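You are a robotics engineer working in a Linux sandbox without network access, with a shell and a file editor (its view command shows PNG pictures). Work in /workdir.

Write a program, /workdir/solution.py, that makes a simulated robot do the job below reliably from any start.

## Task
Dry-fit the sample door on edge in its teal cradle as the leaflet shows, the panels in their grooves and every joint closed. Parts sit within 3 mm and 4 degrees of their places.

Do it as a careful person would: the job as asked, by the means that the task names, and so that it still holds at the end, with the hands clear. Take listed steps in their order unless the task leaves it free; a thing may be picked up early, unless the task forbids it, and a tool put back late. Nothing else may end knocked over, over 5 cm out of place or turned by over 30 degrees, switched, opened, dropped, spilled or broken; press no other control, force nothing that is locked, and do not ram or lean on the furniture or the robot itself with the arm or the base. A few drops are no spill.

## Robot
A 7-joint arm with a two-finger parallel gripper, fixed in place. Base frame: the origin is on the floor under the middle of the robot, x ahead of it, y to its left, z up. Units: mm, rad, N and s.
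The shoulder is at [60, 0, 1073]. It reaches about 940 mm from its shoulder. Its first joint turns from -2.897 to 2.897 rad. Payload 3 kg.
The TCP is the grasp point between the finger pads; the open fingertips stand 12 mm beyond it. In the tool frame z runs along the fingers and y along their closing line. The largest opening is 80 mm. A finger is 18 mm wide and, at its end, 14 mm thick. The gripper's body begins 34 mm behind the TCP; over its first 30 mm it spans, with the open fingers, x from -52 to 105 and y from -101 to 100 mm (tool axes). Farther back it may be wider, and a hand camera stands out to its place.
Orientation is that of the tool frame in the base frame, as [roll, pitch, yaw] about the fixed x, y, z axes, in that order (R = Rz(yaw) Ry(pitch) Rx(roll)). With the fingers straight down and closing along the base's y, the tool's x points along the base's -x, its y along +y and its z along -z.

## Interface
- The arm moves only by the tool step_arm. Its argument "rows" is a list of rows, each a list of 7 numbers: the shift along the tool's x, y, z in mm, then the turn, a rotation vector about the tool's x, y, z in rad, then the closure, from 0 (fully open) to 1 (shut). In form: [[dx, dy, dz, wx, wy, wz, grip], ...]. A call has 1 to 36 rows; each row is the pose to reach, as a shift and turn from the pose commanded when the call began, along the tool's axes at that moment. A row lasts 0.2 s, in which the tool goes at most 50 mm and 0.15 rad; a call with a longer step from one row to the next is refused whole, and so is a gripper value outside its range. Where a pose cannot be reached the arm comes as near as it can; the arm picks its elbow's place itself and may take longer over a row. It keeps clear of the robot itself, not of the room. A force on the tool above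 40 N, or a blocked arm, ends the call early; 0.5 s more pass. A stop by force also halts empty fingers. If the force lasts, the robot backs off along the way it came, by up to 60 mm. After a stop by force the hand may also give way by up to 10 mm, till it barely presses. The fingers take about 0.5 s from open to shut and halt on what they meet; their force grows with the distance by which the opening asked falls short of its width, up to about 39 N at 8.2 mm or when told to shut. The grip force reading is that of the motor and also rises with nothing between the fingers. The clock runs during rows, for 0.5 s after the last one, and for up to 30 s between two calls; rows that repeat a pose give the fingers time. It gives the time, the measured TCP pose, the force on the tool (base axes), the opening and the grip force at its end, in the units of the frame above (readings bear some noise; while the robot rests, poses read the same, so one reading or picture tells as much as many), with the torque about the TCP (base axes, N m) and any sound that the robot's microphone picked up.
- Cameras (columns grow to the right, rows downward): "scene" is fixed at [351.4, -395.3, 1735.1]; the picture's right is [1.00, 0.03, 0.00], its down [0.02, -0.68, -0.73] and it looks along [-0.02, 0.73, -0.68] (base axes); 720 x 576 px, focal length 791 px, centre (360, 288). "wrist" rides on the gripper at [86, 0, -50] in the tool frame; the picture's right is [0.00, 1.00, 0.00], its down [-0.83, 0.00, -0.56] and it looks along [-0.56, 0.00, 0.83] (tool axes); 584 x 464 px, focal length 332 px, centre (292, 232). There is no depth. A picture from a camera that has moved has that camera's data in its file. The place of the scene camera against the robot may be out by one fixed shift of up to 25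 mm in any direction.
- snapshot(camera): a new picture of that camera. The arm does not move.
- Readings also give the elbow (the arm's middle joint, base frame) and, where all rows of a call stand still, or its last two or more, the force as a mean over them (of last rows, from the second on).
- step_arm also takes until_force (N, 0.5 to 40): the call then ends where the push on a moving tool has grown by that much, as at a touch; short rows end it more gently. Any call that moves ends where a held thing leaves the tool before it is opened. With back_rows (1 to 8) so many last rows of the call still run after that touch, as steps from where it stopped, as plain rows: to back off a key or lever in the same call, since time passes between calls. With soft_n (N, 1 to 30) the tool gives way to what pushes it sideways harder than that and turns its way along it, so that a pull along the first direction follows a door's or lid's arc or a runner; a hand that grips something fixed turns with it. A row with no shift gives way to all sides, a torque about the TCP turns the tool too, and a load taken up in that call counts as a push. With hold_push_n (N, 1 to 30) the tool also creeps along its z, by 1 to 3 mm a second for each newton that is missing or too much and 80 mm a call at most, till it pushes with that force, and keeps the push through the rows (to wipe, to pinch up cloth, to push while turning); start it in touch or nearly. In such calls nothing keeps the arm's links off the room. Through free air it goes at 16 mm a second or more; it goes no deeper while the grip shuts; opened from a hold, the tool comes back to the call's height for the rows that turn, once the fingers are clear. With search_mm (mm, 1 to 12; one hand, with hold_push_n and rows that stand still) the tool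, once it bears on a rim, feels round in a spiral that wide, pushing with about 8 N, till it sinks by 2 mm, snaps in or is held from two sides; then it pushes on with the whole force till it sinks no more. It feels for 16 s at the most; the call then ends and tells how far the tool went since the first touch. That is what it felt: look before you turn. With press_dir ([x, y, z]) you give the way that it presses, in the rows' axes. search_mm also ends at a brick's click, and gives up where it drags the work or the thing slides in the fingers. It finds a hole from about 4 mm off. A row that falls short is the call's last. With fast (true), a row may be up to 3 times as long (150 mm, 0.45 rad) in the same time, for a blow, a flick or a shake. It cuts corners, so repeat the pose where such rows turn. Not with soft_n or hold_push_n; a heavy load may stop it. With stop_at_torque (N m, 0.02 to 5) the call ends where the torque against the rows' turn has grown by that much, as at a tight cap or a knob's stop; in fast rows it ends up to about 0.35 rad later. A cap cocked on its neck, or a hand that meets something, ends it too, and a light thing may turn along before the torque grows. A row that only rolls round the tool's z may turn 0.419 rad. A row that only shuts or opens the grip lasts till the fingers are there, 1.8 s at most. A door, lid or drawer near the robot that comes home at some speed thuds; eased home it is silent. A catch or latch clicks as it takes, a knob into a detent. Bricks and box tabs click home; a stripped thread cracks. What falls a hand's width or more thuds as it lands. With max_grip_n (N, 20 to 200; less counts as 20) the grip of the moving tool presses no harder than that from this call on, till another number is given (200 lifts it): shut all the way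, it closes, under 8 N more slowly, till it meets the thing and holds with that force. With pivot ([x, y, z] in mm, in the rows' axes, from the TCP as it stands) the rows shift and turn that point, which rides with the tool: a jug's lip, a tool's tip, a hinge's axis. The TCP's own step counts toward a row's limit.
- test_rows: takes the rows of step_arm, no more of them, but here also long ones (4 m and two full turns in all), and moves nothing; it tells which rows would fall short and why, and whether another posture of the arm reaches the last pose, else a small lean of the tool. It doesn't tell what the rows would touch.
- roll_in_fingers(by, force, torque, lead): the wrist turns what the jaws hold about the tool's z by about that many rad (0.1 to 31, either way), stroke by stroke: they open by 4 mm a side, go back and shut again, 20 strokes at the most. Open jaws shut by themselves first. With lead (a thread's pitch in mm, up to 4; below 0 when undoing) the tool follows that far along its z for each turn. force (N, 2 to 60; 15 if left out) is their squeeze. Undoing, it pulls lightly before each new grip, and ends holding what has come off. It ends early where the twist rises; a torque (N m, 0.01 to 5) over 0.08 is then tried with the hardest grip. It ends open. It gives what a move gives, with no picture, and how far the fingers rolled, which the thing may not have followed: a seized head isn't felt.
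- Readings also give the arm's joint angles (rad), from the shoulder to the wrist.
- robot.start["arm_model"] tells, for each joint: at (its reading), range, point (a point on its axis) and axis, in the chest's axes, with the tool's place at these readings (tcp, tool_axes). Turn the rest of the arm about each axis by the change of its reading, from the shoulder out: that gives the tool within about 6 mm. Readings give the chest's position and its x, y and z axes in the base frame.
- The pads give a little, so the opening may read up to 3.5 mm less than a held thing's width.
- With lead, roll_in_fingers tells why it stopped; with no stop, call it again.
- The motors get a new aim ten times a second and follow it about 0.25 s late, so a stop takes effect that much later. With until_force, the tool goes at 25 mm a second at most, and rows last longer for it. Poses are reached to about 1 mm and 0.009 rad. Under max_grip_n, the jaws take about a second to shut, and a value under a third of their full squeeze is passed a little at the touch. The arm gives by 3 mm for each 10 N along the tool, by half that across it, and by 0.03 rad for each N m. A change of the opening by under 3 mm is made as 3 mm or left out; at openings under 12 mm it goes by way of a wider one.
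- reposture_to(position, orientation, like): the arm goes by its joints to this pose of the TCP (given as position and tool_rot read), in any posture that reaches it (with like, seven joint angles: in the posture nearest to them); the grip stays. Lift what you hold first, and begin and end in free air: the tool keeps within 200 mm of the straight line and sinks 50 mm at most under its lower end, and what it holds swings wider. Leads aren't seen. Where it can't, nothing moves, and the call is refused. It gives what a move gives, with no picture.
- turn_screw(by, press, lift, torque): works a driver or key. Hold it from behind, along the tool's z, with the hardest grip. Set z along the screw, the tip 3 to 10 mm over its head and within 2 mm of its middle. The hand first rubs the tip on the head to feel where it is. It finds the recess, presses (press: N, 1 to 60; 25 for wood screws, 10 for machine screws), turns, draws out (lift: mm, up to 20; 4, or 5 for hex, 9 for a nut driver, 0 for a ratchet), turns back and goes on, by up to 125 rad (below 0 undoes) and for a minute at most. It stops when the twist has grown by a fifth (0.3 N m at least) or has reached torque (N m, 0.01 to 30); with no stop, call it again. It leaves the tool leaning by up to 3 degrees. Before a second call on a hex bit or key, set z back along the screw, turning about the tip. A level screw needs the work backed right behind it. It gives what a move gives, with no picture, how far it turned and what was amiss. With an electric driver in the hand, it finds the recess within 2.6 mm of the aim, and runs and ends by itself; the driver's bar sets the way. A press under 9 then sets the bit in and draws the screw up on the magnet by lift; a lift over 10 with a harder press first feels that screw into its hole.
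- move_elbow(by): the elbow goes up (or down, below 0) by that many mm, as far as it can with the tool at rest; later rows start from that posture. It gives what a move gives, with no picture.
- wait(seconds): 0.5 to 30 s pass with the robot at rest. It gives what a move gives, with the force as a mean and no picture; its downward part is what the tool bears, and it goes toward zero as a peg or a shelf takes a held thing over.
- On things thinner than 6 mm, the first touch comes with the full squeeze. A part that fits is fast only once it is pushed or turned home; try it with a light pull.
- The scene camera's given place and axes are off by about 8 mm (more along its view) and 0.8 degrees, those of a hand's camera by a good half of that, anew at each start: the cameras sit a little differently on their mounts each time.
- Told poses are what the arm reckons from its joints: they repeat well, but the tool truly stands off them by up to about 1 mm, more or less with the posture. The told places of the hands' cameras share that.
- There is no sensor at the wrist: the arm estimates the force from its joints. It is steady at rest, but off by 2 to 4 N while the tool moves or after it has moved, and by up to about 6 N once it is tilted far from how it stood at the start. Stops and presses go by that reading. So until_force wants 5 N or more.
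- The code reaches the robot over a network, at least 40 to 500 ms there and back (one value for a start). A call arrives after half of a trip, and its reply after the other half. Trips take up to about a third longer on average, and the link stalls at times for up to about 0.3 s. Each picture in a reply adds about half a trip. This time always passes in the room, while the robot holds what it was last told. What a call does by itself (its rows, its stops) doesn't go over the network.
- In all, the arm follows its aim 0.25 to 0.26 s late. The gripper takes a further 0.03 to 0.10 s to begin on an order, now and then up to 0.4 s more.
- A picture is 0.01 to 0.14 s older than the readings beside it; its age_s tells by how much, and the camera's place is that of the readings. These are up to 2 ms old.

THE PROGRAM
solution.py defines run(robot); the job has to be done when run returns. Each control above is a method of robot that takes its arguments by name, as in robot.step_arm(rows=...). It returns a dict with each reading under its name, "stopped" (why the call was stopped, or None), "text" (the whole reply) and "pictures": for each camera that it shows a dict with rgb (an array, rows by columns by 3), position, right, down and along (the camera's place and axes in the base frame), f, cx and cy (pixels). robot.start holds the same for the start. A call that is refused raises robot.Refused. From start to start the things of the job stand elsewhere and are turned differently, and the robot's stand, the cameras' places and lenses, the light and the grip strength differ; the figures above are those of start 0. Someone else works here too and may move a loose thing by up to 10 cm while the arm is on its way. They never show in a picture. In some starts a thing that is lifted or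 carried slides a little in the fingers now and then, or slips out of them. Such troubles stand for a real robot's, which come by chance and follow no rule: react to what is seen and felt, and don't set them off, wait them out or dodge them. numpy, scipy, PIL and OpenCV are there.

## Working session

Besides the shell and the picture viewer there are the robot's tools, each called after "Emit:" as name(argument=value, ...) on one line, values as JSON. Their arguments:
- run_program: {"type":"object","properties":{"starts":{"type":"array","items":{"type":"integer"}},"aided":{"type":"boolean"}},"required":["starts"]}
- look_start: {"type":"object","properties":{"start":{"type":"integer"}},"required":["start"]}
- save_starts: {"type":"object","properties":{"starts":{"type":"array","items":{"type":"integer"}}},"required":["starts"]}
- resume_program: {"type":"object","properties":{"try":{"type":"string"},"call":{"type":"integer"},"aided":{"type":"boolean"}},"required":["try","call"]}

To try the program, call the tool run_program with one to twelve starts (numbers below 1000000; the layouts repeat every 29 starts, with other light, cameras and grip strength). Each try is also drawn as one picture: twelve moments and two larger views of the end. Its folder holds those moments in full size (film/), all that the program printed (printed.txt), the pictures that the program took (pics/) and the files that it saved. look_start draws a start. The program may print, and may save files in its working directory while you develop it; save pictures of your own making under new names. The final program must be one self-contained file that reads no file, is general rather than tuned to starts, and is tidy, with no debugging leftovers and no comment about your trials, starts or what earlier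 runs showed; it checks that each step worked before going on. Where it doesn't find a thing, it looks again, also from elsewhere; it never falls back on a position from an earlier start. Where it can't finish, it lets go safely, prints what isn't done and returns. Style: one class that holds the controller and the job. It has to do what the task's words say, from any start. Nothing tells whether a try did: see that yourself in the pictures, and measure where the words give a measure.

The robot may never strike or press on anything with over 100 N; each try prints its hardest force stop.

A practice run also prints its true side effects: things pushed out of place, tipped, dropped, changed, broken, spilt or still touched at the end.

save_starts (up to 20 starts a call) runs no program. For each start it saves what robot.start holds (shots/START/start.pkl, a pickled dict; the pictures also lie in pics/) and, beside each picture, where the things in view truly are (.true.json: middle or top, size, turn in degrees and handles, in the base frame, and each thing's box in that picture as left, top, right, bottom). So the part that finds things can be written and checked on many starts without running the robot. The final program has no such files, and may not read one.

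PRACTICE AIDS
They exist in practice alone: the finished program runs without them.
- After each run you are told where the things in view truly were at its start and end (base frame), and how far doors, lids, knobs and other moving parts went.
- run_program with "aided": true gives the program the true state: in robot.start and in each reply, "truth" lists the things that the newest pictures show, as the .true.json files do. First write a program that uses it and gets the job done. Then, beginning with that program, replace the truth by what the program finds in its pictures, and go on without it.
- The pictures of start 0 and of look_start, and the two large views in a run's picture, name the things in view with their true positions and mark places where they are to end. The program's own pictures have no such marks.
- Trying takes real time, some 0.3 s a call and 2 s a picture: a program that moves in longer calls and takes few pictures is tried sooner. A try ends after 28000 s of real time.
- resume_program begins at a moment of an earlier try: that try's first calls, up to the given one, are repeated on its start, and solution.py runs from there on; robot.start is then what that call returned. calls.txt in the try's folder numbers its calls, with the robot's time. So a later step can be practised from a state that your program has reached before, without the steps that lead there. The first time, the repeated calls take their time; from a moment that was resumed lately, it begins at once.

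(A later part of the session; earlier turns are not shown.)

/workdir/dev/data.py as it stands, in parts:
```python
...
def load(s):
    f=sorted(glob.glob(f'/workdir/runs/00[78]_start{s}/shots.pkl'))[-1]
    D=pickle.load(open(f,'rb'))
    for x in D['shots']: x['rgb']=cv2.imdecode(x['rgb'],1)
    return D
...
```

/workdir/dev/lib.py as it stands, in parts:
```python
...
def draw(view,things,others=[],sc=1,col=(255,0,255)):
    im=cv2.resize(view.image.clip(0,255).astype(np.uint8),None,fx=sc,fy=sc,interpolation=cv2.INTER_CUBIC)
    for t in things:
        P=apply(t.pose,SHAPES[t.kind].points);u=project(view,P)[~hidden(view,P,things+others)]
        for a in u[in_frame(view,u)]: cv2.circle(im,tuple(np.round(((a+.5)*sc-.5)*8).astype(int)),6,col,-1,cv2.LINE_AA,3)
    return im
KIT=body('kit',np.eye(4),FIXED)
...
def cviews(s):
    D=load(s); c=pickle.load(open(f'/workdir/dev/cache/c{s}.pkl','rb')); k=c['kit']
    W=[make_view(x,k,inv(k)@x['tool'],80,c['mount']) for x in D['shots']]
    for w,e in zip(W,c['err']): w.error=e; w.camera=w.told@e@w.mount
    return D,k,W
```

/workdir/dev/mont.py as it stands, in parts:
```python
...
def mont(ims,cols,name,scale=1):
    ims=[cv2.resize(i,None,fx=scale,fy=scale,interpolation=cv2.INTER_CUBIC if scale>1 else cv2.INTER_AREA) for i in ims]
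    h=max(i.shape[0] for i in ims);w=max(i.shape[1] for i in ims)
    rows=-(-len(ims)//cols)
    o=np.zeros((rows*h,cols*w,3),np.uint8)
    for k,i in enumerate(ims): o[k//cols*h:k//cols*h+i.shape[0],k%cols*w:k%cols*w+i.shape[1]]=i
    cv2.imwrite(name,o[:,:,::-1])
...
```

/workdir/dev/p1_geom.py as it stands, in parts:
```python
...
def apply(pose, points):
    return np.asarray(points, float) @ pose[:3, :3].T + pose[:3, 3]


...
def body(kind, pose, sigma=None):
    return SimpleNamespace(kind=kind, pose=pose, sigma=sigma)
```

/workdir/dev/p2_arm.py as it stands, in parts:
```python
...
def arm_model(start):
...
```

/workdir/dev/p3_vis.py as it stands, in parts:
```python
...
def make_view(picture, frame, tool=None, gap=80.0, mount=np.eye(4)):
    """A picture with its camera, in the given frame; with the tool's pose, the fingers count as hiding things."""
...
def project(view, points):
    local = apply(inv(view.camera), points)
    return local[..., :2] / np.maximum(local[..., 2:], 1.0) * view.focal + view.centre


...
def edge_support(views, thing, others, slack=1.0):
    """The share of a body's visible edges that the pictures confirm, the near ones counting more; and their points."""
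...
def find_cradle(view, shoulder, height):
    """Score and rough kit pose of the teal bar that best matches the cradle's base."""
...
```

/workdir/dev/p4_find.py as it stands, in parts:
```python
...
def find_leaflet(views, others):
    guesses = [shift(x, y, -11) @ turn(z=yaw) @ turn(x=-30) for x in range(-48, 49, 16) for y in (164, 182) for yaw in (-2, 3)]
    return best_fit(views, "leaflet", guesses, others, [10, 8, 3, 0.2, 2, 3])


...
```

```bash
cd /workdir/dev && ./build.sh && cat t5.py lib.py data.py kinsim.py slips.py tr.py ov.py replay.py crop.py t20.py holds.py; nproc; ls ../runs | tail -30
```

```text
1370 lines
from lib import *
def tpose(t): return shift(*t[1])@turn(z=t[2])@turn(x=t[3])
out={}
for s in ALL:
    D,k,W=cviews(s); T=truth(D,k); t0=time.time()
    V=W[:5]
    F=find_parts(V,[KIT]); L=find_leaflet(V,[KIT]+F)
    o=''
    for b in F:
        t=min(T,key=lambda t:np.linalg.norm(t[1]-b.pose[:3,3])); e=inv(tpose(t))@b.pose
        ok=(t[0]==b.kind and (b.kind=='mid rail' or e[0,0]>0)) if 'rail' in b.kind else (t[3]==180)==(b.kind=='top stile')
        o+=f' {b.kind[:3]}{"" if ok else "!!!"} {b.support:.2f}/{np.linalg.norm(e[:3,3]):.1f}'
    l=[x for x in D['truth'] if 'leaflet' in x['name']]
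    print(s,len(F),o,'| leaf',round(L.support,2),L.pose[:3,3],np.degrees(np.arctan2(L.pose[1,0],L.pose[0,0])).round(1),[(apply(inv(k),x['centre'])[:2]-[0,99],round(x['yaw']-np.degrees(np.arctan2(k[1,0],k[0,0])))) for x in l],round(time.time()-t0,1),flush=True)
    out[s]=(k,[(b.kind,b.pose) for b in F+[L]])
pickle.dump(out,open('cache/parts.pkl','wb'))
import sys,os,time,glob
os.environ.setdefault('OMP_NUM_THREADS','1')
sys.path.insert(0,'/workdir/dev')
for f in sorted(glob.glob('/workdir/dev/p[0-9]_*.py')): exec(compile(open(f).read(),f,'exec'))
from data import *
np.set_printoptions(suppress=True,linewidth=200,precision=2)
def draw(view,things,others=[],sc=1,col=(255,0,255)):
    im=cv2.resize(view.image.clip(0,255).astype(np.uint8),None,fx=sc,fy=sc,interpolation=cv2.INTER_CUBIC)
    for t in things:
        P=apply(t.pose,SHAPES[t.kind].points);u=project(view,P)[~hidden(view,P,things+others)]
        for a in u[in_frame(view,u)]: cv2.circle(im,tuple(np.round(((a+.5)*sc-.5)*8).astype(int)),6,col,-1,cv2.LINE_AA,3)
    return im
KIT=body('kit',np.eye(4),FIXED)
def calib(D):
    V=[make_view(x,np.eye(4),x['tool']) for x in D['shots'][:5]]
    m=mount_from_pads(V)
    V=[make_view(x,np.eye(4),x['tool'],80,m) for x in D['shots'][:5]]
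    sc,k=find_cradle(V[0],[60,0],732)
    kit=body('kit',k,[20,20,10,.01,.01,3])
    fit(V[:1],[kit],[],[10,7,5,3]);fit(V,[kit],[],[12,9,6])
    fit(V,[kit],[],[6,5,4,3,2,1.5,1.5],True,True)
    W=[make_view(x,kit.pose,inv(kit.pose)@x['tool'],80,V[0].mount) for x in D['shots']]
    for w in W: fit([w],[body('kit',np.eye(4),FIXED)],[],[5,3,2,1.5],True)
    return kit.pose,W
def truth(D,kit):
    out=[]
    for x in D['truth']:
        if x['name'] in('door stile','end rail','mid rail','door panel'):
            out.append((x['name'],apply(inv(kit),x['centre']),(x['yaw']-np.degrees(np.arctan2(kit[1,0],kit[0,0]))+180)%360-180,x['tilt']))
    return out
def cviews(s):
    D=load(s); c=pickle.load(open(f'/workdir/dev/cache/c{s}.pkl','rb')); k=c['kit']
    W=[make_view(x,k,inv(k)@x['tool'],80,c['mount']) for x in D['shots']]
    for w,e in zip(W,c['err']): w.error=e; w.camera=w.told@e@w.mount
    return D,k,W
import pickle,glob,cv2,numpy as np,sys
sys.path.insert(0,'/workdir/dev')
from mont import mont
def load(s):
    f=sorted(glob.glob(f'/workdir/runs/00[78]_start{s}/shots.pkl'))[-1]
    D=pickle.load(open(f,'rb'))
    for x in D['shots']: x['rgb']=cv2.imdecode(x['rgb'],1)
    return D
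ALL=[0,2,4,5,8,10,11,16,19,20,21,24,27,28]
from lib import *
import copy
LY=pickle.load(open('cache/layouts.pkl','rb'))
OUT=[]
def log(*a):
    if a[0] in('pick','drag','MISHAP'): OUT.append(f"{a[0]}:{a[1] if a[0]=='MISHAP' else a[1][:3]}"+(f'{a[2]:.1f}' if a[0]=='pick' else f'{(a[3]-a[2]).round()}{a[4][1]:.0f}' if a[0]=='drag' else ''))
    if a[0]=='END': OUT.append(str(a[1]))
import lib; lib.log=log
class Sim(DoorFitter):
    def __init__(s,lay):
        kit,B,L,arm,q0=copy.deepcopy(LY[lay])
        s.arm=arm; s.frame=kit; s.q=q0; s.T=forward(arm,q0[None])[0][0]; s.aim=s.T; s.bias=np.eye(4); s.closure=0; s.g=80
        s.fixtures=[KIT,TABLE,L]; s.parts=B; s.held=None; s.reading={'stopped':None,'grip_force':0,'force':0}; s.n=0
    tool=property(lambda s:inv(s.frame)@s.T); joints=property(lambda s:s.q); gap=property(lambda s:s.g)
    def find_kit(s): s.go_to_look(*SURVEY[-1])
    def survey(s): pass
    def look(s): return None
    def refit(s,*a,**k): return True
    def check_hold(s): pass
    def inspect(s): s.g=80; s.go_to_look(*FRONT); return True
    def note(s):
        s.aim=s.T
        if s.held: s.held.pose=s.tool@s.in_hand
    def glide(s,goal,pace=25,touch=None):
        q=s.q[None]
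        T0=s.T; tw=to_twist(inv(T0)@s.frame@goal)
        for k in (.25,.5,.75,1):
            q,ok=solve_joints(s.arm,T0@from_twist(tw*k),q,20,.1)
        if not ok[0]: OUT.append('SHORT')
        s.q=q[0]; s.T=s.frame@goal; s.note(); return touch==7
    def swing(s,j,splits=0): s.n+=1; s.q=j; s.T=forward(s.arm,j[None])[0][0]; s.note()
    def set_fingers(s,o): s.g=o if o else s.w
    def pick(s,plan): s.w=plan.grasp.width; super().pick(plan)
    def lower(s,pose): s.glide(s.tool_for(pose)); return 0
if __name__=='__main__':
  for lay in map(int,sys.argv[1:]) if len(sys.argv)>1 else range(29):
    OUT.clear(); t=time.time(); f=Sim(lay)
    try: f.work()
    except Mishap as m: OUT.append('FAIL')
    print(lay,round(time.time()-t),f.n,' '.join(OUT).replace('pick:',''),flush=True)
# true events in aided runs: things moved while not held, shifts in the fingers, drops
from replay import *
import re
from scipy.spatial.transform import Rotation
def things(r):
    t=r.get('truth'); return [x for x in (t['things'] if isinstance(t,dict) else t) or []]
def analyse(d):
    R=pickle.load(open(d+'/rec.pkl','rb')); C=R['calls']
    cr=[x for call in C if not isinstance(call[2],str) for x in things(call[2]) if x['name']=='door cradle']
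    if not cr: return
    c=cr[0]; A=Rotation.from_euler('z',c['yaw'],degrees=True).as_matrix(); O=np.array([*c['centre'][:2],732]); k=lambda p:(np.array(p)-O)@A
    out=[]; last=[]; held=None; pose=None; lastclose=0
    for i,(n,kw,r) in enumerate(C,1):
        if isinstance(r,str): continue
        if n!='snapshot':
            pose=(np.array(r['position']),Rotation.from_euler('xyz',r['tool_rot']).as_matrix())
            if n=='step_arm':
                cl=kw['rows'][-1][6]
                if cl==1 and lastclose<1 and last:
                    x=min(last,key=lambda x:np.linalg.norm(x['centre']-pose[0]))
                    held=dict(name=x['name'],off=(x['centre']-pose[0])@pose[1],gap=r['finger_gap'],z=pose[0][2],i=i,seen=np.zeros(3))
                if cl<1: held=None
                lastclose=cl
            if held and r['finger_gap']<held['gap']-3:
                out.append(f"{i} DROP {held['name']} +{pose[0][2]-held['z']:.0f} at{k(pose[0]).round()} {n[:4]} {'S' if r['stopped'] else ''} {r.get('sound') or ''}"); held=None
            elif r.get('sound'): out.append(f"{i} sound {r['sound']}")
            continue
        T=[x for x in things(r) if re.search('stile|rail|panel',x['name'])]
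        if held:
            X=[x for x in T if x['name']==held['name']]
            if X:
                x=min(X,key=lambda x:np.linalg.norm((x['centre']-pose[0])@pose[1]-held['off']))
                dd=(x['centre']-pose[0])@pose[1]-held['off']
                if np.linalg.norm((dd-held['seen'])[[0,2]])>2.2 and np.linalg.norm(dd)<100: out.append(f"{i} shift {held['name']} g{held['gap']:.0f} {dd.round()} tilt{x['tilt']}"); held['seen']=dd
        elif kw['camera']=='wrist': last=T
    print(os.path.basename(d),'; '.join(out).replace('door ',''))
for a in sys.argv[1:]:
    for d in sorted(glob.glob(f'/workdir/runs/{a}*')):
        if os.path.exists(d+'/rec.pkl'): analyse(d)
from replay import *
import re
from scipy.spatial.transform import Rotation
run=sys.argv[1]; a=int(sys.argv[2]); b=int(sys.argv[3])
R=pickle.load(open(rundir(run)+'/rec.pkl','rb'))
def things(r):
    t=r.get('truth'); return (t['things'] if isinstance(t,dict) else t) or []
c=[x for call in R['calls'] if not isinstance(call[2],str) for x in things(call[2]) if x['name']=='door cradle'][0]
A=Rotation.from_euler('z',c['yaw'],degrees=True).as_matrix(); O=np.array([*c['centre'][:2],732])
k=lambda p:(np.array(p)-O)@A
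for i in range(a,min(b,len(R['calls']))+1):
    n,kw,r=R['calls'][i-1]
    if isinstance(r,str): print(i,n,'REFUSED',r[:100]); continue
    if n=='snapshot':
        print(i,kw['camera'],' '.join(f"{x['name'].replace('door ','')[:3]}{k(x['centre']).round(1)}{(x['yaw']-c['yaw']+180)%360-180:.0f}/{x['tilt']}" for x in things(r) if re.search('stile|rail|panel',x['name']) and (len(sys.argv)>4 or abs(k(x['centre'])[1])<30 or k(x['centre'])[2]>80)))
    else:
        print(i,n[:4],k(r['position']).round(1),'F',(np.array(r['force'])@A).round(1),'T',(np.array(r['torque'])@A),r['finger_gap'],(r['stopped'] or '')[:50],r.get('sound',''), np.round(kw['rows'][-1],1)[:3] if 'rows' in kw else '')
# overlay of beliefs right after given snapshot calls: ov.py RUN ids [new] 
from replay import *
def overlays(run,ids,new=False,sc=1.5,rot=False):
    G={'VERBOSE':False}; exec(compile(source(run,new),'sol','exec'),G)
    out=[]; last={}
    look=G['DoorFitter'].look
    def l(self,*a,**k):
        v=look(self,*a,**k); last[r.i]=v; return v
    G['DoorFitter'].look=l
    class R2(Replay):
        def __getattr__(s,name):
            c=Replay.__getattr__(s,name)
            def call(**k):
                if s.i in ids and s.i in last:
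                    im=draw(G,last.pop(s.i),f.parts,[G['KIT']],sc); out.append(np.ascontiguousarray(im[::-1,::-1]) if rot else im)
                return c(**k)
            return call
    r=R2(run,max(ids)); r.G=G; f=G['DoorFitter'](r)
    try: f.work()
    except Stop: pass
    except Exception as e: print('exc',e)
    for i in ids:
        if i in last: out.append(draw(G,last.pop(i),f.parts,[G['KIT']],sc))
    return out
if __name__=='__main__':
    ids=[int(x) for x in sys.argv[2].split(',')]
    mont(overlays(sys.argv[1],ids,'new' in sys.argv,1.5,'rot' in sys.argv),min(len(ids),2) if len(ids)<5 else 3,'/workdir/v/m.png',1 if len(ids)<5 else 0.75)
import sys,os,glob,pickle
os.environ.setdefault('OMP_NUM_THREADS','1')
import numpy as np,cv2
sys.path.insert(0,'/workdir/dev')
from mont import mont
np.set_printoptions(suppress=True,linewidth=200,precision=2)
class Stop(BaseException): pass
def rundir(n):
    return sorted(glob.glob(f'/workdir/runs/{n}*'))[0]
def source(run,new):
    if new: return ''.join(open(f).read() for f in sorted(glob.glob('/workdir/dev/p[0-9]_*.py')))+open('/workdir/dev/tail.py').read()
    return pickle.load(open(rundir(run)+'/rec.pkl','rb'))['source']
def decode(c):
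    c=dict(c)
    if c.get('pictures'): c['pictures']={n:dict(p,rgb=cv2.imdecode(p['rgb'],1)) for n,p in c['pictures'].items()}
    return c
class Replay:
    class Refused(Exception): pass
    def __init__(s,run,upto):
        R=pickle.load(open(rundir(run)+'/rec.pkl','rb')); s.start=R['start']; s.calls=R['calls']; s.i=0; s.upto=upto
    def __getattr__(s,name):
        def call(**k):
            if s.i>=min(s.upto,len(s.calls)): raise Stop()
            n,k0,r=s.calls[s.i]
            if n!=name: print('diverged at',s.i+1,n,name); raise Stop()
            s.i+=1; s.G['_N'][0]=s.i
            if isinstance(r,str): raise s.Refused(r)
            return decode(r)
        return call
def replay(run,upto=10**6,new=True,verbose=False):
    G={'VERBOSE':verbose}; exec(compile(source(run,new),'sol','exec'),G)
    r=Replay(run,upto); r.G=G; f=G['DoorFitter'](r)
    try: f.work()
    except Stop: pass
    return G,f,r
def pics(run,ids,cols=3,scale=1):
    R=pickle.load(open(rundir(run)+'/rec.pkl','rb'))['calls']
    mont([list(decode(R[i-1][2])['pictures'].values())[0]['rgb'] for i in ids],cols,'/workdir/v/m.png',scale)
def view_at(G,f,r,i):
    j=i-1
    while 'position' not in r.calls[j][2] or isinstance(r.calls[j][2],str): j-=1
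    f.reading=r.calls[j][2]
    return G['make_view'](decode(r.calls[i-1][2])['pictures']['wrist'],f.frame,f.tool,f.gap,f.mount)
def draw(G,view,things,others=[],sc=1,col=(255,0,255)):
    im=cv2.resize(view.image.clip(0,255).astype(np.uint8),None,fx=sc,fy=sc,interpolation=cv2.INTER_CUBIC)
    for t in things:
        P=G['apply'](t.pose,G['SHAPES'][t.kind].points);u=G['project'](view,P)[~G['hidden'](view,P,things+others)]
        for a in u[G['in_frame'](view,u)]: cv2.circle(im,tuple(np.round(((a+.5)*sc-.5)*8).astype(int)),7,col,-1,cv2.LINE_AA,3)
    return im
if __name__=='__main__':
    if sys.argv[1]=='pics': pics(sys.argv[2],[int(x) for x in sys.argv[3].split(',')],int(sys.argv[4]),float(sys.argv[5]))
    else: replay(sys.argv[1],int(sys.argv[2]) if len(sys.argv)>2 else 10**6,len(sys.argv)>3,True)
# crop.py RUN:id:x0:y0:w:h ... scale
from replay import *
ims=[]
for a in sys.argv[1:-1]:
    run,i,x,y,w,h=a.split(':'); i,x,y,w,h=map(int,(i,x,y,w,h))
    R=pickle.load(open(rundir(run)+'/rec.pkl','rb'))['calls']
    im=list(decode(R[i-1][2])['pictures'].values())[0]['rgb'][y:y+h,x:x+w]
    im=(255*(im/255.)**0.7).astype(np.uint8)
    ims.append(cv2.resize(im,None,fx=float(sys.argv[-1]),fy=float(sys.argv[-1]),interpolation=cv2.INTER_CUBIC))
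mont(ims,len(ims),'/workdir/v/m.png',1)
from lib import *
H=pickle.load(open('cache/holds.pkl','rb')); rng=np.random.default_rng(int(sys.argv[2]) if len(sys.argv)>2 else 0)
res={}
for h in H[int(sys.argv[1])::2]:
    v=h['view']; v.image=v.image.astype(np.float32); T=true_tool(v); t=time.time()
    a=fit_in_hand(v,body(h['kind'],T@h['gripped']),h['width'],h['others']); dt=time.time()-t
    d=to_twist(inv(T)@a.pose@inv(h['gripped']))[[0,2,4]]*[1,1,57.3]
    down=inv(T)[:3,:3]@[0,0,-1]
    slip=shift(*(down*[1,0,1]*rng.uniform(2,18)+[rng.normal()*1.5*('stile' not in h['kind']),0,0]))@turn(y=rng.normal()*3)
    b=fit_in_hand(v,body(h['kind'],T@inv(slip)@inv(T)@a.pose),h['width'],h['others'])
    e=to_twist(inv(T)@b.pose@inv(a.pose)@T)[[0,2,4]]*[1,1,57.3]
    key=f"{h['kind'][-5:]}{h['width']:.0f}"
    bad=abs(e[1])>1.5 or abs(e[2])>1.5 or (abs(e[0])>1.5 and 'stile' not in key)
    res.setdefault(key,[]).append([a.support,*abs(d),*abs(e),bad,dt])
    if bad or np.abs(d).max()>2 or a.support<0.5: print(h['run'][4:],h['i'],key,f'{a.support:.2f}',d.round(1),'| slip',(to_twist(slip)[[0,2,4]]*[1,1,57.3]).round(),f'{b.support:.2f}',e.round(1))
for k,r in res.items(): r=np.array(r); print(k,len(r),'min',r[:,0].min().round(2),r.mean(0))
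# collects the views of all check_hold calls of runs into cache/holds.pkl
from replay import *
import copy
out=[]
for d in [x for a in sys.argv[1:] for x in sorted(glob.glob(f'/workdir/runs/{a}*'))]:
    run=os.path.basename(d)
    G={'VERBOSE':False}; exec(compile(source(run,False),'sol','exec'),G)
    D=G['DoorFitter']; look=D.look; ch=D.check_hold; last=[0]
    def l(self,*a,**k): last[0]=look(self,*a,**k); return last[0]
    def c(self,*a,**k):
        g=self.gripped.copy(); res=ch(self,*a,**k); v=copy.copy(last[0]); v.image=v.image.astype(np.float16)
        out.append(dict(run=run,i=r.i,view=v,kind=self.held.kind,gripped=g,fitted=self.in_hand,width=self.hold.width,others=copy.deepcopy([b for b in self.around(self.held) if b.kind!='table']))); return res
    D.look=l; D.check_hold=c
    r=Replay(run,300); r.G=G; f=D(r)
    try: f.work()
    except Stop: pass
    except Exception as e: print(run,'exc',e)
pickle.dump(out,open('cache/holds.pkl','wb')); print(len(out))
2
005_start0
006_start0
007_start19
007_start4
008_start0
008_start10
008_start11
008_start16
008_start2
008_start20
008_start21
008_start24
008_start27
008_start28
008_start5
008_start8
009_start0
010_start0
011_start0
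012_start0
013_start0
014_start1
014_start11
014_start20
014_start24
014_start26
014_start6
014_start7
014_start8
015_start1
```

View /workdir/start0/pics/000_scene.png

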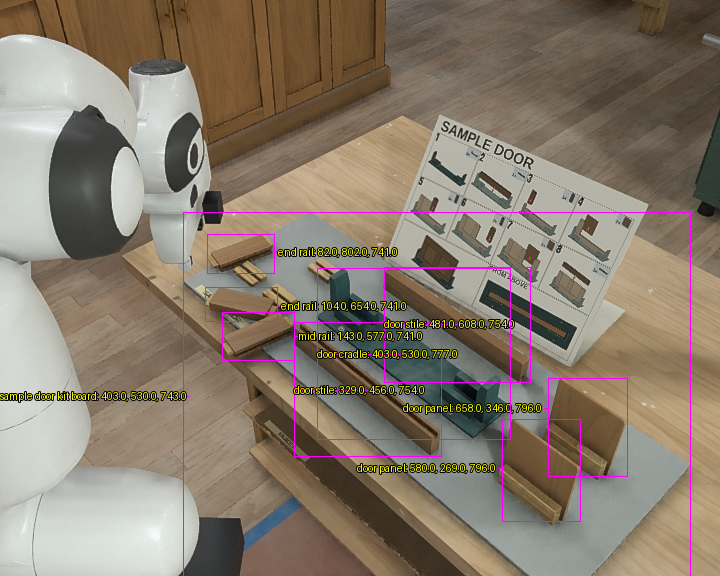

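```bash
cd /workdir/dev && cp cache/parts.pkl cache/parts_old.pkl; time python t5.py
```

```text
0 7  pan 0.72/1.0 pan 0.71/1.0 top 0.84/1.5 bot 0.84/0.5 end 0.75/0.5 mid 0.76/0.6 end 0.73/0.9 | leaf 0.85 [-13.64 181.7   -8.57] 4.2 [] 9.6
2 7  pan 0.73/0.4 pan 0.83/1.2 top 0.89/1.4 bot 0.84/0.9 mid 0.86/1.0 end 0.62/1.2 end 0.73/1.0 | leaf 0.78 [ 38.02 182.37  -7.85] 2.4 [] 10.4
4 7  pan 0.63/1.2 pan 0.73/1.7 top 0.86/1.8 bot 0.81/0.4 end 0.73/0.6 mid 0.76/0.5 end 0.72/0.4 | leaf 0.82 [  6.71 180.32  -7.68] 0.3 [] 11.2
5 7  pan 0.75/0.8 pan 0.70/1.8 top 0.86/1.6 bot 0.79/0.4 mid 0.79/0.7 end 0.73/0.5 end 0.67/2.4 | leaf 0.88 [-17.64 176.83  -7.41] 1.4 [] 10.6
8 7  pan 0.83/1.0 pan 0.81/1.5 top 0.89/1.9 bot 0.82/0.3 mid 0.84/0.8 end 0.66/1.9 end 0.77/0.7 | leaf 0.64 [ 10.07 169.91 -20.05] 3.6 [] 11.4
10 7  pan 0.71/1.2 pan 0.76/2.2 top 0.84/2.0 bot 0.80/1.0 end 0.73/0.5 mid 0.74/0.3 end 0.68/0.8 | leaf 0.76 [ -7.65 183.39  -8.22] 4.0 [] 11.3
11 7  pan 0.73/0.9 pan 0.76/1.5 top 0.86/1.4 bot 0.80/0.3 end 0.65/1.0 mid 0.78/1.1 end 0.66/0.9 | leaf 0.76 [ 30.06 174.47  -6.09] -1.4 [] 11.0
16 7  pan 0.66/0.7 pan 0.75/1.0 top 0.81/1.2 bot 0.74/0.8 end 0.71/0.5 mid 0.72/0.6 end 0.66/0.7 | leaf 0.44 [ -0.58 163.38  -6.17] -0.4 [(array([ -0.82, 160.99]), 0)] 11.4
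19 7  pan 0.77/0.7 pan 0.78/1.5 top 0.87/2.1 bot 0.79/0.2 end 0.79/1.3 mid 0.71/0.6 end 0.66/4.6 | leaf 0.64 [-14.44 165.16 -18.18] 1.2 [] 11.4
20 7  pan 0.70/1.5 pan 0.75/1.8 top 0.82/1.6 bot 0.63/1.5 end 0.66/1.7 mid 0.75/1.1 end 0.58/2.0 | leaf 0.73 [ 19.77 182.08  -7.2 ] 4.0 [] 9.6
21 7  pan 0.70/1.3 pan 0.75/1.8 top 0.84/1.4 bot 0.71/1.0 end 0.78/0.9 end 0.75/0.7 mid 0.69/0.8 | leaf 0.82 [ 55.81 180.02  -7.12] 2.4 [] 9.5
24 7  pan 0.62/2.0 pan 0.67/2.7 top 0.80/2.5 bot 0.75/1.5 end 0.62/1.1 end 0.65/1.4 mid 0.67/0.8 | leaf 0.68 [  0.61 181.9   -9.9 ] 3.7 [] 9.7
27 7  pan 0.66/1.6 pan 0.77/1.6 top 0.85/1.1 bot 0.74/0.5 end 0.74/0.9 mid 0.71/1.3 end 0.69/1.4 | leaf 0.6 [ -8.46 163.55  -7.16] -0.5 [] 8.8
28 7  pan 0.76/1.8 pan 0.79/1.8 top 0.87/1.5 bot 0.78/0.7 end 0.74/1.6 mid 0.78/0.5 end 0.77/0.7 | leaf 0.69 [ -0.19 163.29  -5.7 ] -0.3 [(array([ -0.82, 161.12]), 0)] 9.1
real	2m26.950s
user	2m26.409s
sys	0m0.231s
```

```bash
cd /workdir && cat runs/014_start6/log.txt | cut -c1-170
```

```text
10 kit 0.65 [0.79 5161] [1.3 2.3 -0.35 -0.02 0.03 0.09] [pan[310 -60 64]0.74 pan[311 51 64]0.78 top[0 111 21]0.87 bot[93 -155 22]0.76 end[-165 -150 10]0.78 end[-295 126 1
10 STEP bottom stile
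10 pick bottom stile 0 41 [93.3 -155.1 22.3] [0 0 13.5 180 0 0]
12 refit bottom stile 0.89 [0.13 0.07 0.1 -0.01 -0.08 -0.06] [93.2 -155.2 22.4]
16 gap 19 40.7 [-0.4 1.3 1.2]
21 refit bottom stile 0.82 [-0 -0.54 0.28 0.07 -0.17 0.11] [-0.44 0.18 152.5]
24 refit bottom stile 0.83 [-0 -0.36 0.17 0.04 -0.06 0.07] [0.38 0.04 120]
26 lower [0.3 0.72 1.1] [-1.4 -0.2 1.6] True
31 inspect bottom stile 0.87 0.63 [0.29 0.12 32.5] 34.5
31 STEP left end rail
31 pick top stile 0 41 [0.16 110.5 21.4] [0 0 13.5 180 0 0]
33 refit top stile 0.8 [-0.95 -0.63 -0.03 0.09 0.24 -0.09] [-0.78 109.9 21.4]
37 gap 19 41.4 [-1.4 1.9 1.1]
42 refit top stile 0.29 [-0 0.09 -0 -0.02 -0.17 -0.21] [200.4 -134.5 62.2]
44 lower [-0.3 0.41 15] [-1.8 -0.1 3.4] True
46 STEP left end rail
46 drag end rail [-295.2 126.1 9.7] [-277.5 143.8 9.7] [25 30] 12 0.37
50 refit end rail 0.58 [-0.08 -0.79 -1.3 0.07 0.12 -0.53] [-296.2 125.4 10.5]
55 dragged -3.9 [-1.5 -1.8 6.1] None
56 STEP left end rail
56 pick end rail 4 60 [-165.1 -150.1 9.7] [0 -4 -40 -35.2 -35.2 -84.9]
60 refit end rail 0.82 [0 -0.69 -0.08 0.28 -0.04 -0.18] [-165.1 -150.2 10.4]
64 gap 45.1 40.8 [0.1 0.6 -1.2]
72 refit end rail 0.89 [0.7 -0.43 1.8 -0.03 0.16 0.1] [-137.4 -0.33 183]
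75 refit end rail 0.87 [0.56 -0.56 1.4 -0.06 0.14 0.09] [-137.1 -0.05 152.5]
77 lower [-0.23 -0.19 0.44] [-0.9 1.6 2.7] True
83 inspect bottom stile 0.86 0.61 [0.21 0.24 32.5] 35.1
83 inspect end rail 0.72 0.72 [-137.8 0.14 110.1] 110.2
83 STEP left end rail
83 pick end rail 0 41 [-137.8 0.14 110.1] [0 0 41 180 0 0]
85 refit end rail 0.6 [0.36 -0.29 0.33 -0.14 -0.12 -0.25] [-138.2 0.43 110.4]
89 gap 19 40.7 [-0.1 -1.2 2.6]
94 refit end rail 0.51 [0.01 -0.61 0.22 -0.12 -0 -0.01] [-137.2 -0.09 194.1]
97 refit end rail 0.53 [0.15 -0.78 -0.13 -0.11 0.38 0.04] [-137.9 -0.2 161.9]
99 lower [0.1 0.44 0.7] [0.8 -0.5 2.9] True
104 inspect bottom stile 0.87 0.6 [0.09 0.18 32.5] 35.2
104 inspect end rail 0.73 0.59 [-137.3 0.2 110.1] 112.5
104 STEP left panel
104 pick panel 0 28 [310.7 50.7 63.6] [0 0 50.5 180 0 0]
106 refit panel 0.82 [-0.57 -0.55 0.16 -0.02 -0.14 0.02] [310.1 50.1 63.7]
110 gap 5.9 41 [-1.3 1.7 0.1]
115 refit panel 0.6 [0.18 -0.54 0.21 -0.18 -0.24 -0] [-53.5 -0.15 160.1]
118 refit panel 0.7 [0.1 -0.47 0.26 -0.24 -0.52 -0.01] [-53.7 -0.58 127.2]
120 lower [0.13 0.97 0.02] [-1.1 -0.9 0.1] True
122 slide [0.34 -0.38 1.2] [0.9 0.4 -1] False
128 inspect panel 0.81 0.61 [-70.1 0.04 109.5] 116.2
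128 inspect bottom stile 0.81 0.64 [0.04 0.01 32.5] 34.2
128 inspect end rail 0.67 0.49 [-138 0.09 110] 112.6
128 STEP mid rail
128 pick mid rail 1.7 72 [-275 -124.1 9.6] [0 -9 -40 -35.2 -35.2 -84.9]
131 refit mid rail 0.81 [0.1 -0.79 -0.3 -0.38 -0.01 -0.31] [-274.7 -124.1 10.4]
135 gap 44.8 40.7 [-1 2.3 3]
143 refit mid rail 0.89 [0.64 -0.36 0.33 0.34 0.02 -0.35] [54.7 -0.21 158.2]
146 refit mid rail 0.85 [0.5 -0.26 0.25 0.53 0.03 -0.31] [55.1 0.24 126]
148 lower [-0.46 -0.51 1.1] [-1.1 -0.5 2.9] True
154 inspect panel 0.85 0.69 [-70 0.01 109.5] 111.4
154 inspect bottom stile 0.76 0.56 [0.04 0.24 32.6] 35
154 inspect end rail 0.65 0.45 [-137.7 0.07 110] 112.8
154 inspect mid rail 0.75 0.63 [54.7 0.02 110] 115.1
154 STEP mid rail
154 pick mid rail 0 41 [54.7 0.02 110] [0 0 41 180 0 0]
156 refit mid rail 0.61 [0.33 -0.38 0.25 -0.25 -0.13 0.21] [54.4 0.4 110.3]
160 gap 19 40.6 [-1.2 0.6 1.7]
162 slide [-0.38 0.29 1.9] [-0.4 1.1 -0.3] False
168 inspect panel 0.76 0.44 [-69.7 -0.04 109.5] 112.2
168 inspect bottom stile 0.8 0.68 [-0.09 0.23 32.6] 33.9
168 inspect end rail 0.66 0.66 [-137.8 0.12 110.1] 110.3
168 inspect mid rail 0.81 0.67 [0.26 0.22 110.1] 112.4
168 STEP right end rail
168 pick end rail 2.2 72 [-277.5 143.8 9.7] [0 -9 -40 -39 -39 -83.7]
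171 refit end rail 0.13 [0.24 -0.36 -0.66 0.04 5.2 0.46] [-277.5 143.1 10]
171 MISHAP the end rail is no longer where it was
174 inspect panel 0.72 0.47 [-69.7 -0.01 109.5] 111.9
174 inspect bottom stile 0.81 0.81 [0.01 0.18 32.5] 33
174 inspect end rail 0.67 0.52 [-137.8 0.1 110] 112.3
174 inspect mid rail 0.74 0.59 [0.25 0.02 110] 115.2
184 survey [pan[-70 -0 109]0.78 bot[0 0 33]0.76 end[-138 0 110]0.78 mid[0 0 110]0.78 pan[311 -60 64]0.76 top[201 -136 22]0.82 end[-279 141 9]0.76]
184 STEP right end rail
184 drag end rail [-279.2 141.1 9.1] [-304.2 141.1 9.1] [25 30] 12 0.87
186 refit end rail 0.71 [0.04 -1.4 -1.1 0.1 0.11 -1.3] [-279.7 140.1 10.5]
191 dragged -3.8 [0.2 0.5 11.4] None
196 inspect panel 0.72 0.39 [-69.7 -0.11 109.4] 115.8
196 inspect bottom stile 0.83 0.84 [0.03 0.15 32.5] 32.9
196 inspect end rail 0.67 0.46 [-137.6 -0.09 110] 112.6
196 inspect mid rail 0.74 0.6 [0.26 0.03 110] 115.1
196 STEP right end rail
196 pick end rail 2.2 72 [-304.2 141.1 9.1] [0 -9 -40 -39 -39 -83.7]
199 refit end rail 0.12 [-1.5 -0.48 0.31 -0.27 -1.4 0.07] [-305.6 141.5 9.6]
199 MISHAP the end rail is no longer where it was
202 inspect panel 0.71 0.42 [-69.6 0.01 109.5] 113
202 inspect bottom stile 0.81 0.74 [-0.02 0.07 32.5] 33.6
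202 inspect end rail 0.68 0.5 [-137.8 0.09 110.1] 112.7
202 inspect mid rail 0.83 0.68 [0.18 0.15 110.1] 112.2
212 survey [pan[-70 0 109]0.78 bot[-0 0 33]0.76 end[-138 0 110]0.78 mid[0 0 110]0.78 pan[311 -60 64]0.73 top[201 -136 21]0.81 end[-292 143 9]0.78]
212 STEP right end rail
212 pick end rail 1.7 72 [-291.6 143 9.2] [0 -9 -40 -35.2 -35.2 -84.9]
215 refit end rail 0.74 [0.23 -1.7 0.02 0.1 0.26 -0.38] [-291.3 142.9 10.9]
219 gap 44.8 40.6 [0.2 1.9 0.8]
225 refit end rail 0.85 [1.5 0.94 0.72 0.1 0.22 -0.3] [136.6 0.78 193.3]
228 refit end rail 0.88 [0.28 0.23 1.2 0 -0.15 -0.27] [139.8 -0.35 161.7]
230 lower [0.47 -0.14 0.44] [0.4 1.1 -0.3] True
236 inspect panel 0.76 0.46 [-69.8 0.08 109.5] 112.1
236 inspect bottom stile 0.76 0.69 [0.08 0.21 32.6] 33.7
236 inspect end rail 0.66 0.47 [-137.8 0.2 110] 112.5
236 inspect mid rail 0.84 0.73 [0.31 0.32 110.1] 112.1
236 inspect end rail 0.73 0.56 [138 -0.04 110] 112.6
236 STEP right panel
236 pick panel 0 28 [310.8 -60.3 64.2] [0 0 50.5 180 0 0]
238 refit panel 0.87 [-0.69 0.03 0.18 -0.31 0.05 0.3] [310.1 -60.2 64.4]
242 gap 5.9 40.7 [-0.7 1.7 2.4]
247 refit panel 0.68 [0.47 -0.45 0.15 -0.15 0.08 -0.04] [70.2 -0.21 279.8]
250 refit panel 0.69 [0.26 -0.11 0.11 -0.13 0.04 -0.01] [68.2 -0.3 248.5]
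253 lower [-0.52 0.78 1.5] [-0.1 0.4 2.1] True
258 inspect panel 0.7 0.4 [-69.8 0.02 109.5] 114.1
258 inspect bottom stile 0.7 0.52 [0.07 0.16 32.6] 34.5
258 inspect end rail 0.66 0.47 [-137.8 0.13 110] 112.7
258 inspect mid rail 0.76 0.59 [-0.46 -0.07 110] 112.6
258 inspect panel 0.77 0.53 [67.6 -0.13 109.4] 110.7
258 inspect end rail 0.68 0.49 [137.7 -0.09 109.9] 112.7
258 STEP top stile
258 pick top stile 0 41 [200.8 -135.6 21.4] [0 0 13.5 180 0 0]
260 refit top stile 0.76 [0.02 0.17 0.11 -0.02 0 0.1] [200.8 -135.5 21.6]
264 gap 19 40.6 [-0.1 -0.8 2.2]
269 refit top stile 0.89 [-0 -0.28 0.04 0.05 -0.21 0.02] [0.02 0.63 239.1]
272 refit top stile 0.88 [-0 -0.19 0.21 0.04 -0.35 0.04] [-0.51 -0.44 205.5]
274 lower [-0.28 0.65 1.1] [-1 1.5 1.4] True
279 inspect panel 1 0 [-69.8 0 109.5] 118.5
279 inspect bottom stile 0.7 0.59 [0.08 0.19 32.6] 33.7
279 inspect end rail 0.56 0.61 [-137.9 0.28 110.1] 110.9
279 inspect mid rail 0.69 0.7 [-0.44 -0.16 110] 110.1
279 inspect panel 1 0.23 [67.6 0 109.5] 119.9
279 inspect top stile 0.74 0.38 [0.18 0.07 187.4] 196.4
279 inspect end rail 0.6 0.66 [137.9 -0.11 110] 110.6
279 END []
```

```bash
cd /workdir/dev && cp p6_job.py old2_p6.txt && cp p4_find.py old2_p4.txt && cat > t22.py <<'E'
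from lib import *
for d in sorted(glob.glob('/workdir/shots/*/start.pkl'),key=lambda s:int(s.split('/')[-2])):
    S=pickle.load(open(d,'rb')); arm=arm_model(S); sh=arm.points[0]
    scene=make_view(S['pictures']['scene'],np.eye(4))
    score,rough=find_cradle(scene,sh,sh[2]-341)
    kit=body('kit',rough,[20,20,15,1,1,3]); fit([scene],[kit],[],[12,9,7,5,3,2,1.5])
    sup=edge_support([scene],kit,[])[0]
    scene.camera=inv(kit.pose)@scene.camera
    L=find_leaflet([scene],[KIT])
    print(d.split('/')[-2],f'{score:.2f} {sup:.2f}',rough[:3,3],kit.pose[:3,3].round(),sh.round(),f'leaf {L.support:.2f}',L.pose[:3,3].round(),flush=True)
E
python t22.py
```

```text
0 0.76 0.71 [402.95 498.41 732.2 ] [405. 514. 722.] [  60.   -0. 1073.] leaf 0.82 [-18. 187. -15.]
1 0.70 0.73 [441.84 558.71 731.9 ] [441. 564. 734.] [  60.    0. 1073.] leaf 0.82 [-45. 188. -18.]
2 0.51 0.68 [649.7 189.9 731.8] [648. 192. 742.] [  60.   -0. 1073.] leaf 0.79 [ 15. 186. -14.]
3 0.82 0.77 [ 473.66 -385.59  732.  ] [ 473. -395.  728.] [  60.   -0. 1073.] leaf 0.78 [ 29. 186. -14.]
4 0.66 0.77 [244.05 600.94 732.  ] [262. 593. 719.] [  60.   -0. 1073.] leaf 0.79 [ 11. 183. -13.]
5 0.78 0.74 [605.1 174.9 732. ] [610. 177. 731.] [  60.   -0. 1073.] leaf 0.88 [-29. 183. -18.]
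6 0.65 0.71 [403.15 519.92 732.1 ] [401. 534. 720.] [  60.    0. 1073.] leaf 0.86 [  7. 178. -13.]
7 0.73 0.74 [584.9  250.12 732.  ] [593. 244. 732.] [  60.    0. 1073.] leaf 0.82 [-16. 161.  -4.]
8 0.60 0.70 [445.27 427.7  732.  ] [446. 434. 732.] [  60.   -0. 1073.] leaf 0.87 [ -0. 162. -10.]
9 0.66 0.78 [689.8  195.12 731.9 ] [676. 202. 760.] [  60.    0. 1073.] leaf 0.83 [ 20. 188. -16.]
10 0.53 0.72 [356.88 572.96 732.  ] [353. 586. 727.] [  60.    0. 1073.] leaf 0.88 [-22. 188. -15.]
11 0.53 0.78 [535.  115.  732.1] [540. 118. 736.] [  60.    0. 1073.] leaf 0.77 [ 30. 177. -11.]
12 0.66 0.60 [402.95 555.18 732.2 ] [399. 554. 740.] [  60.    0. 1073.] leaf 0.70 [-16. 182. -15.]
13 0.67 0.66 [670.1   85.02 732.2 ] [675.  91. 733.] [  60.    0. 1073.] leaf 0.78 [-13. 194. -14.]
14 0.85 0.70 [491.34 417.19 732.  ] [508. 407. 721.] [  60.    0. 1073.] leaf 0.75 [  2. 179. -12.]
15 0.70 0.74 [665.1 264.8 731.8] [668. 262. 737.] [  60.   -0. 1073.] leaf 0.84 [-44. 188. -13.]
16 0.65 0.76 [381.83 491.24 732.2 ] [381. 498. 725.] [  60.   -0. 1073.] leaf 0.75 [ -7. 185. -30.]
17 0.75 0.66 [491.24 516.29 732.1 ] [488. 520. 732.] [  60.    0. 1073.] leaf 0.85 [  2. 184. -19.]
18 0.74 0.78 [585.   134.92 732.  ] [597. 123. 725.] [  60.   -0. 1073.] leaf 0.81 [ 29. 181. -15.]
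19 0.85 0.65 [705.   95.  732.1] [707.  93. 735.] [  60.    0. 1073.] leaf 0.83 [-10. 178. -13.]
20 0.84 0.75 [374.76 632.96 732.  ] [386. 635. 722.] [  60.    0. 1073.] leaf 0.79 [ 24. 188. -15.]
21 0.68 0.75 [367.39 470.33 732.  ] [361. 482. 722.] [  60.    0. 1073.] leaf 0.86 [ 47. 184. -15.]
22 0.75 0.79 [381.73 477.5  731.9 ] [388. 481. 727.] [  60.    0. 1073.] leaf 0.82 [ -4. 185. -15.]
23 0.75 0.74 [360.62 427.8  731.8 ] [369. 425. 727.] [  60.    0. 1073.] leaf 0.88 [ 20. 184. -13.]
24 0.70 0.68 [ 618.61 -353.57  732.  ] [ 619. -358.  734.] [  60.   -0. 1073.] leaf 0.80 [  7. 193. -18.]
25 0.68 0.63 [445.27 413.66 732.1 ] [450. 425. 726.] [  60.    0. 1073.] leaf 0.85 [-55. 200. -19.]
26 0.73 0.75 [720.   25.  732.1] [724.  29. 733.] [  60.    0. 1073.] leaf 0.74 [ 38. 162.  -3.]
27 0.71 0.65 [410.12 449.11 732.  ] [415. 449. 737.] [  60.    0. 1073.] leaf 0.76 [-15. 164. -13.]
28 0.70 0.70 [381.93 470.23 732.1 ] [380. 470. 739.] [  60.    0. 1073.] leaf 0.81 [  8. 169. -15.]
29 0.79 0.77 [378.2  530.33 732.1 ] [389. 530. 728.] [  60.    0. 1073.] leaf 0.82 [ -9. 187. -14.]
30 0.76 0.77 [402.95 562.05 731.9 ] [412. 561. 728.] [  60.   -0. 1073.] leaf 0.82 [-30. 185. -14.]
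31 0.61 0.72 [585.  190.1 732.1] [584. 191. 736.] [  60.    0. 1073.] leaf 0.72 [ 26. 184. -12.]
48 0.83 0.66 [685.    89.92 732.1 ] [693.  78. 724.] [  60.   -0. 1073.] leaf 0.91 [ -8. 180. -14.]
77 0.83 0.65 [710.   74.9 731.9] [719.  66. 718.] [  60.   -0. 1073.] leaf 0.81 [-11. 178. -13.]
1000 0.74 0.66 [487.8  420.63 732.1 ] [495. 445. 716.] [  60.   -0. 1073.] leaf 0.81 [-10. 196. -18.]
1001 0.61 0.73 [654.9  234.92 732.1 ] [656. 239. 736.] [  60.   -0. 1073.] leaf 0.84 [-60. 187. -15.]
1002 0.69 0.72 [374.56 484.47 732.1 ] [373. 490. 731.] [  60.    0. 1073.] leaf 0.79 [ -7. 168. -16.]
```

```bash
cd /workdir/dev && cat > t23.py <<'E'
from lib import *
ims=[]
for s in (16,8,19,0):
    S=pickle.load(open(f'/workdir/shots/{s}/start.pkl','rb')); arm=arm_model(S); sh=arm.points[0]
    scene=make_view(S['pictures']['scene'],np.eye(4))
    score,rough=find_cradle(scene,sh,sh[2]-341)
    kit=body('kit',rough,[20,20,15,1,1,3]); fit([scene],[kit],[],[12,9,7,5,3,2,1.5])
    scene.camera=inv(kit.pose)@scene.camera
    L=find_leaflet([scene],[KIT])
    D,k,W=cviews(s)
    u=project(scene,L.pose[:3,3][None]+[0,0,100])[0].astype(int)
    im=draw(scene,[L],[KIT]); x0=np.clip(u[0]-200,0,320); y0=np.clip(u[1]-180,0,576-360)
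    ims.append(im[y0:y0+360,x0:x0+400])
    L2=find_leaflet(W[:5],[KIT])
    ims+= [cv2.resize(draw(W[i],[L2],[KIT]),(453,360)) for i in (0,3)]
    print(s,L.pose[:3,3],L2.pose[:3,3],[(x['name'],x['size'],x['tilt'],apply(inv(k),x['centre'])) for x in D['truth'] if 'leaflet' in x['name']])
mont([np.hstack(ims[i:i+3]) for i in range(0,12,3)],1,'/workdir/v/m.png',1)
E
python t23.py
```

```text
16 [ -6.85 185.3  -30.25] [  0.17 163.95  -5.13] [('sample door leaflet', [420.0, 193.0, 265.0], 0, array([ -0.82, 259.99, 120.67]))]
8 [ -0.21 161.77  -9.89] [ 10.15 170.02 -20.02] []
19 [-10.37 178.36 -13.26] [-14.43 165.15 -18.21] []
0 [-17.7  187.06 -15.14] [-14.13 181.09  -7.49] []
```

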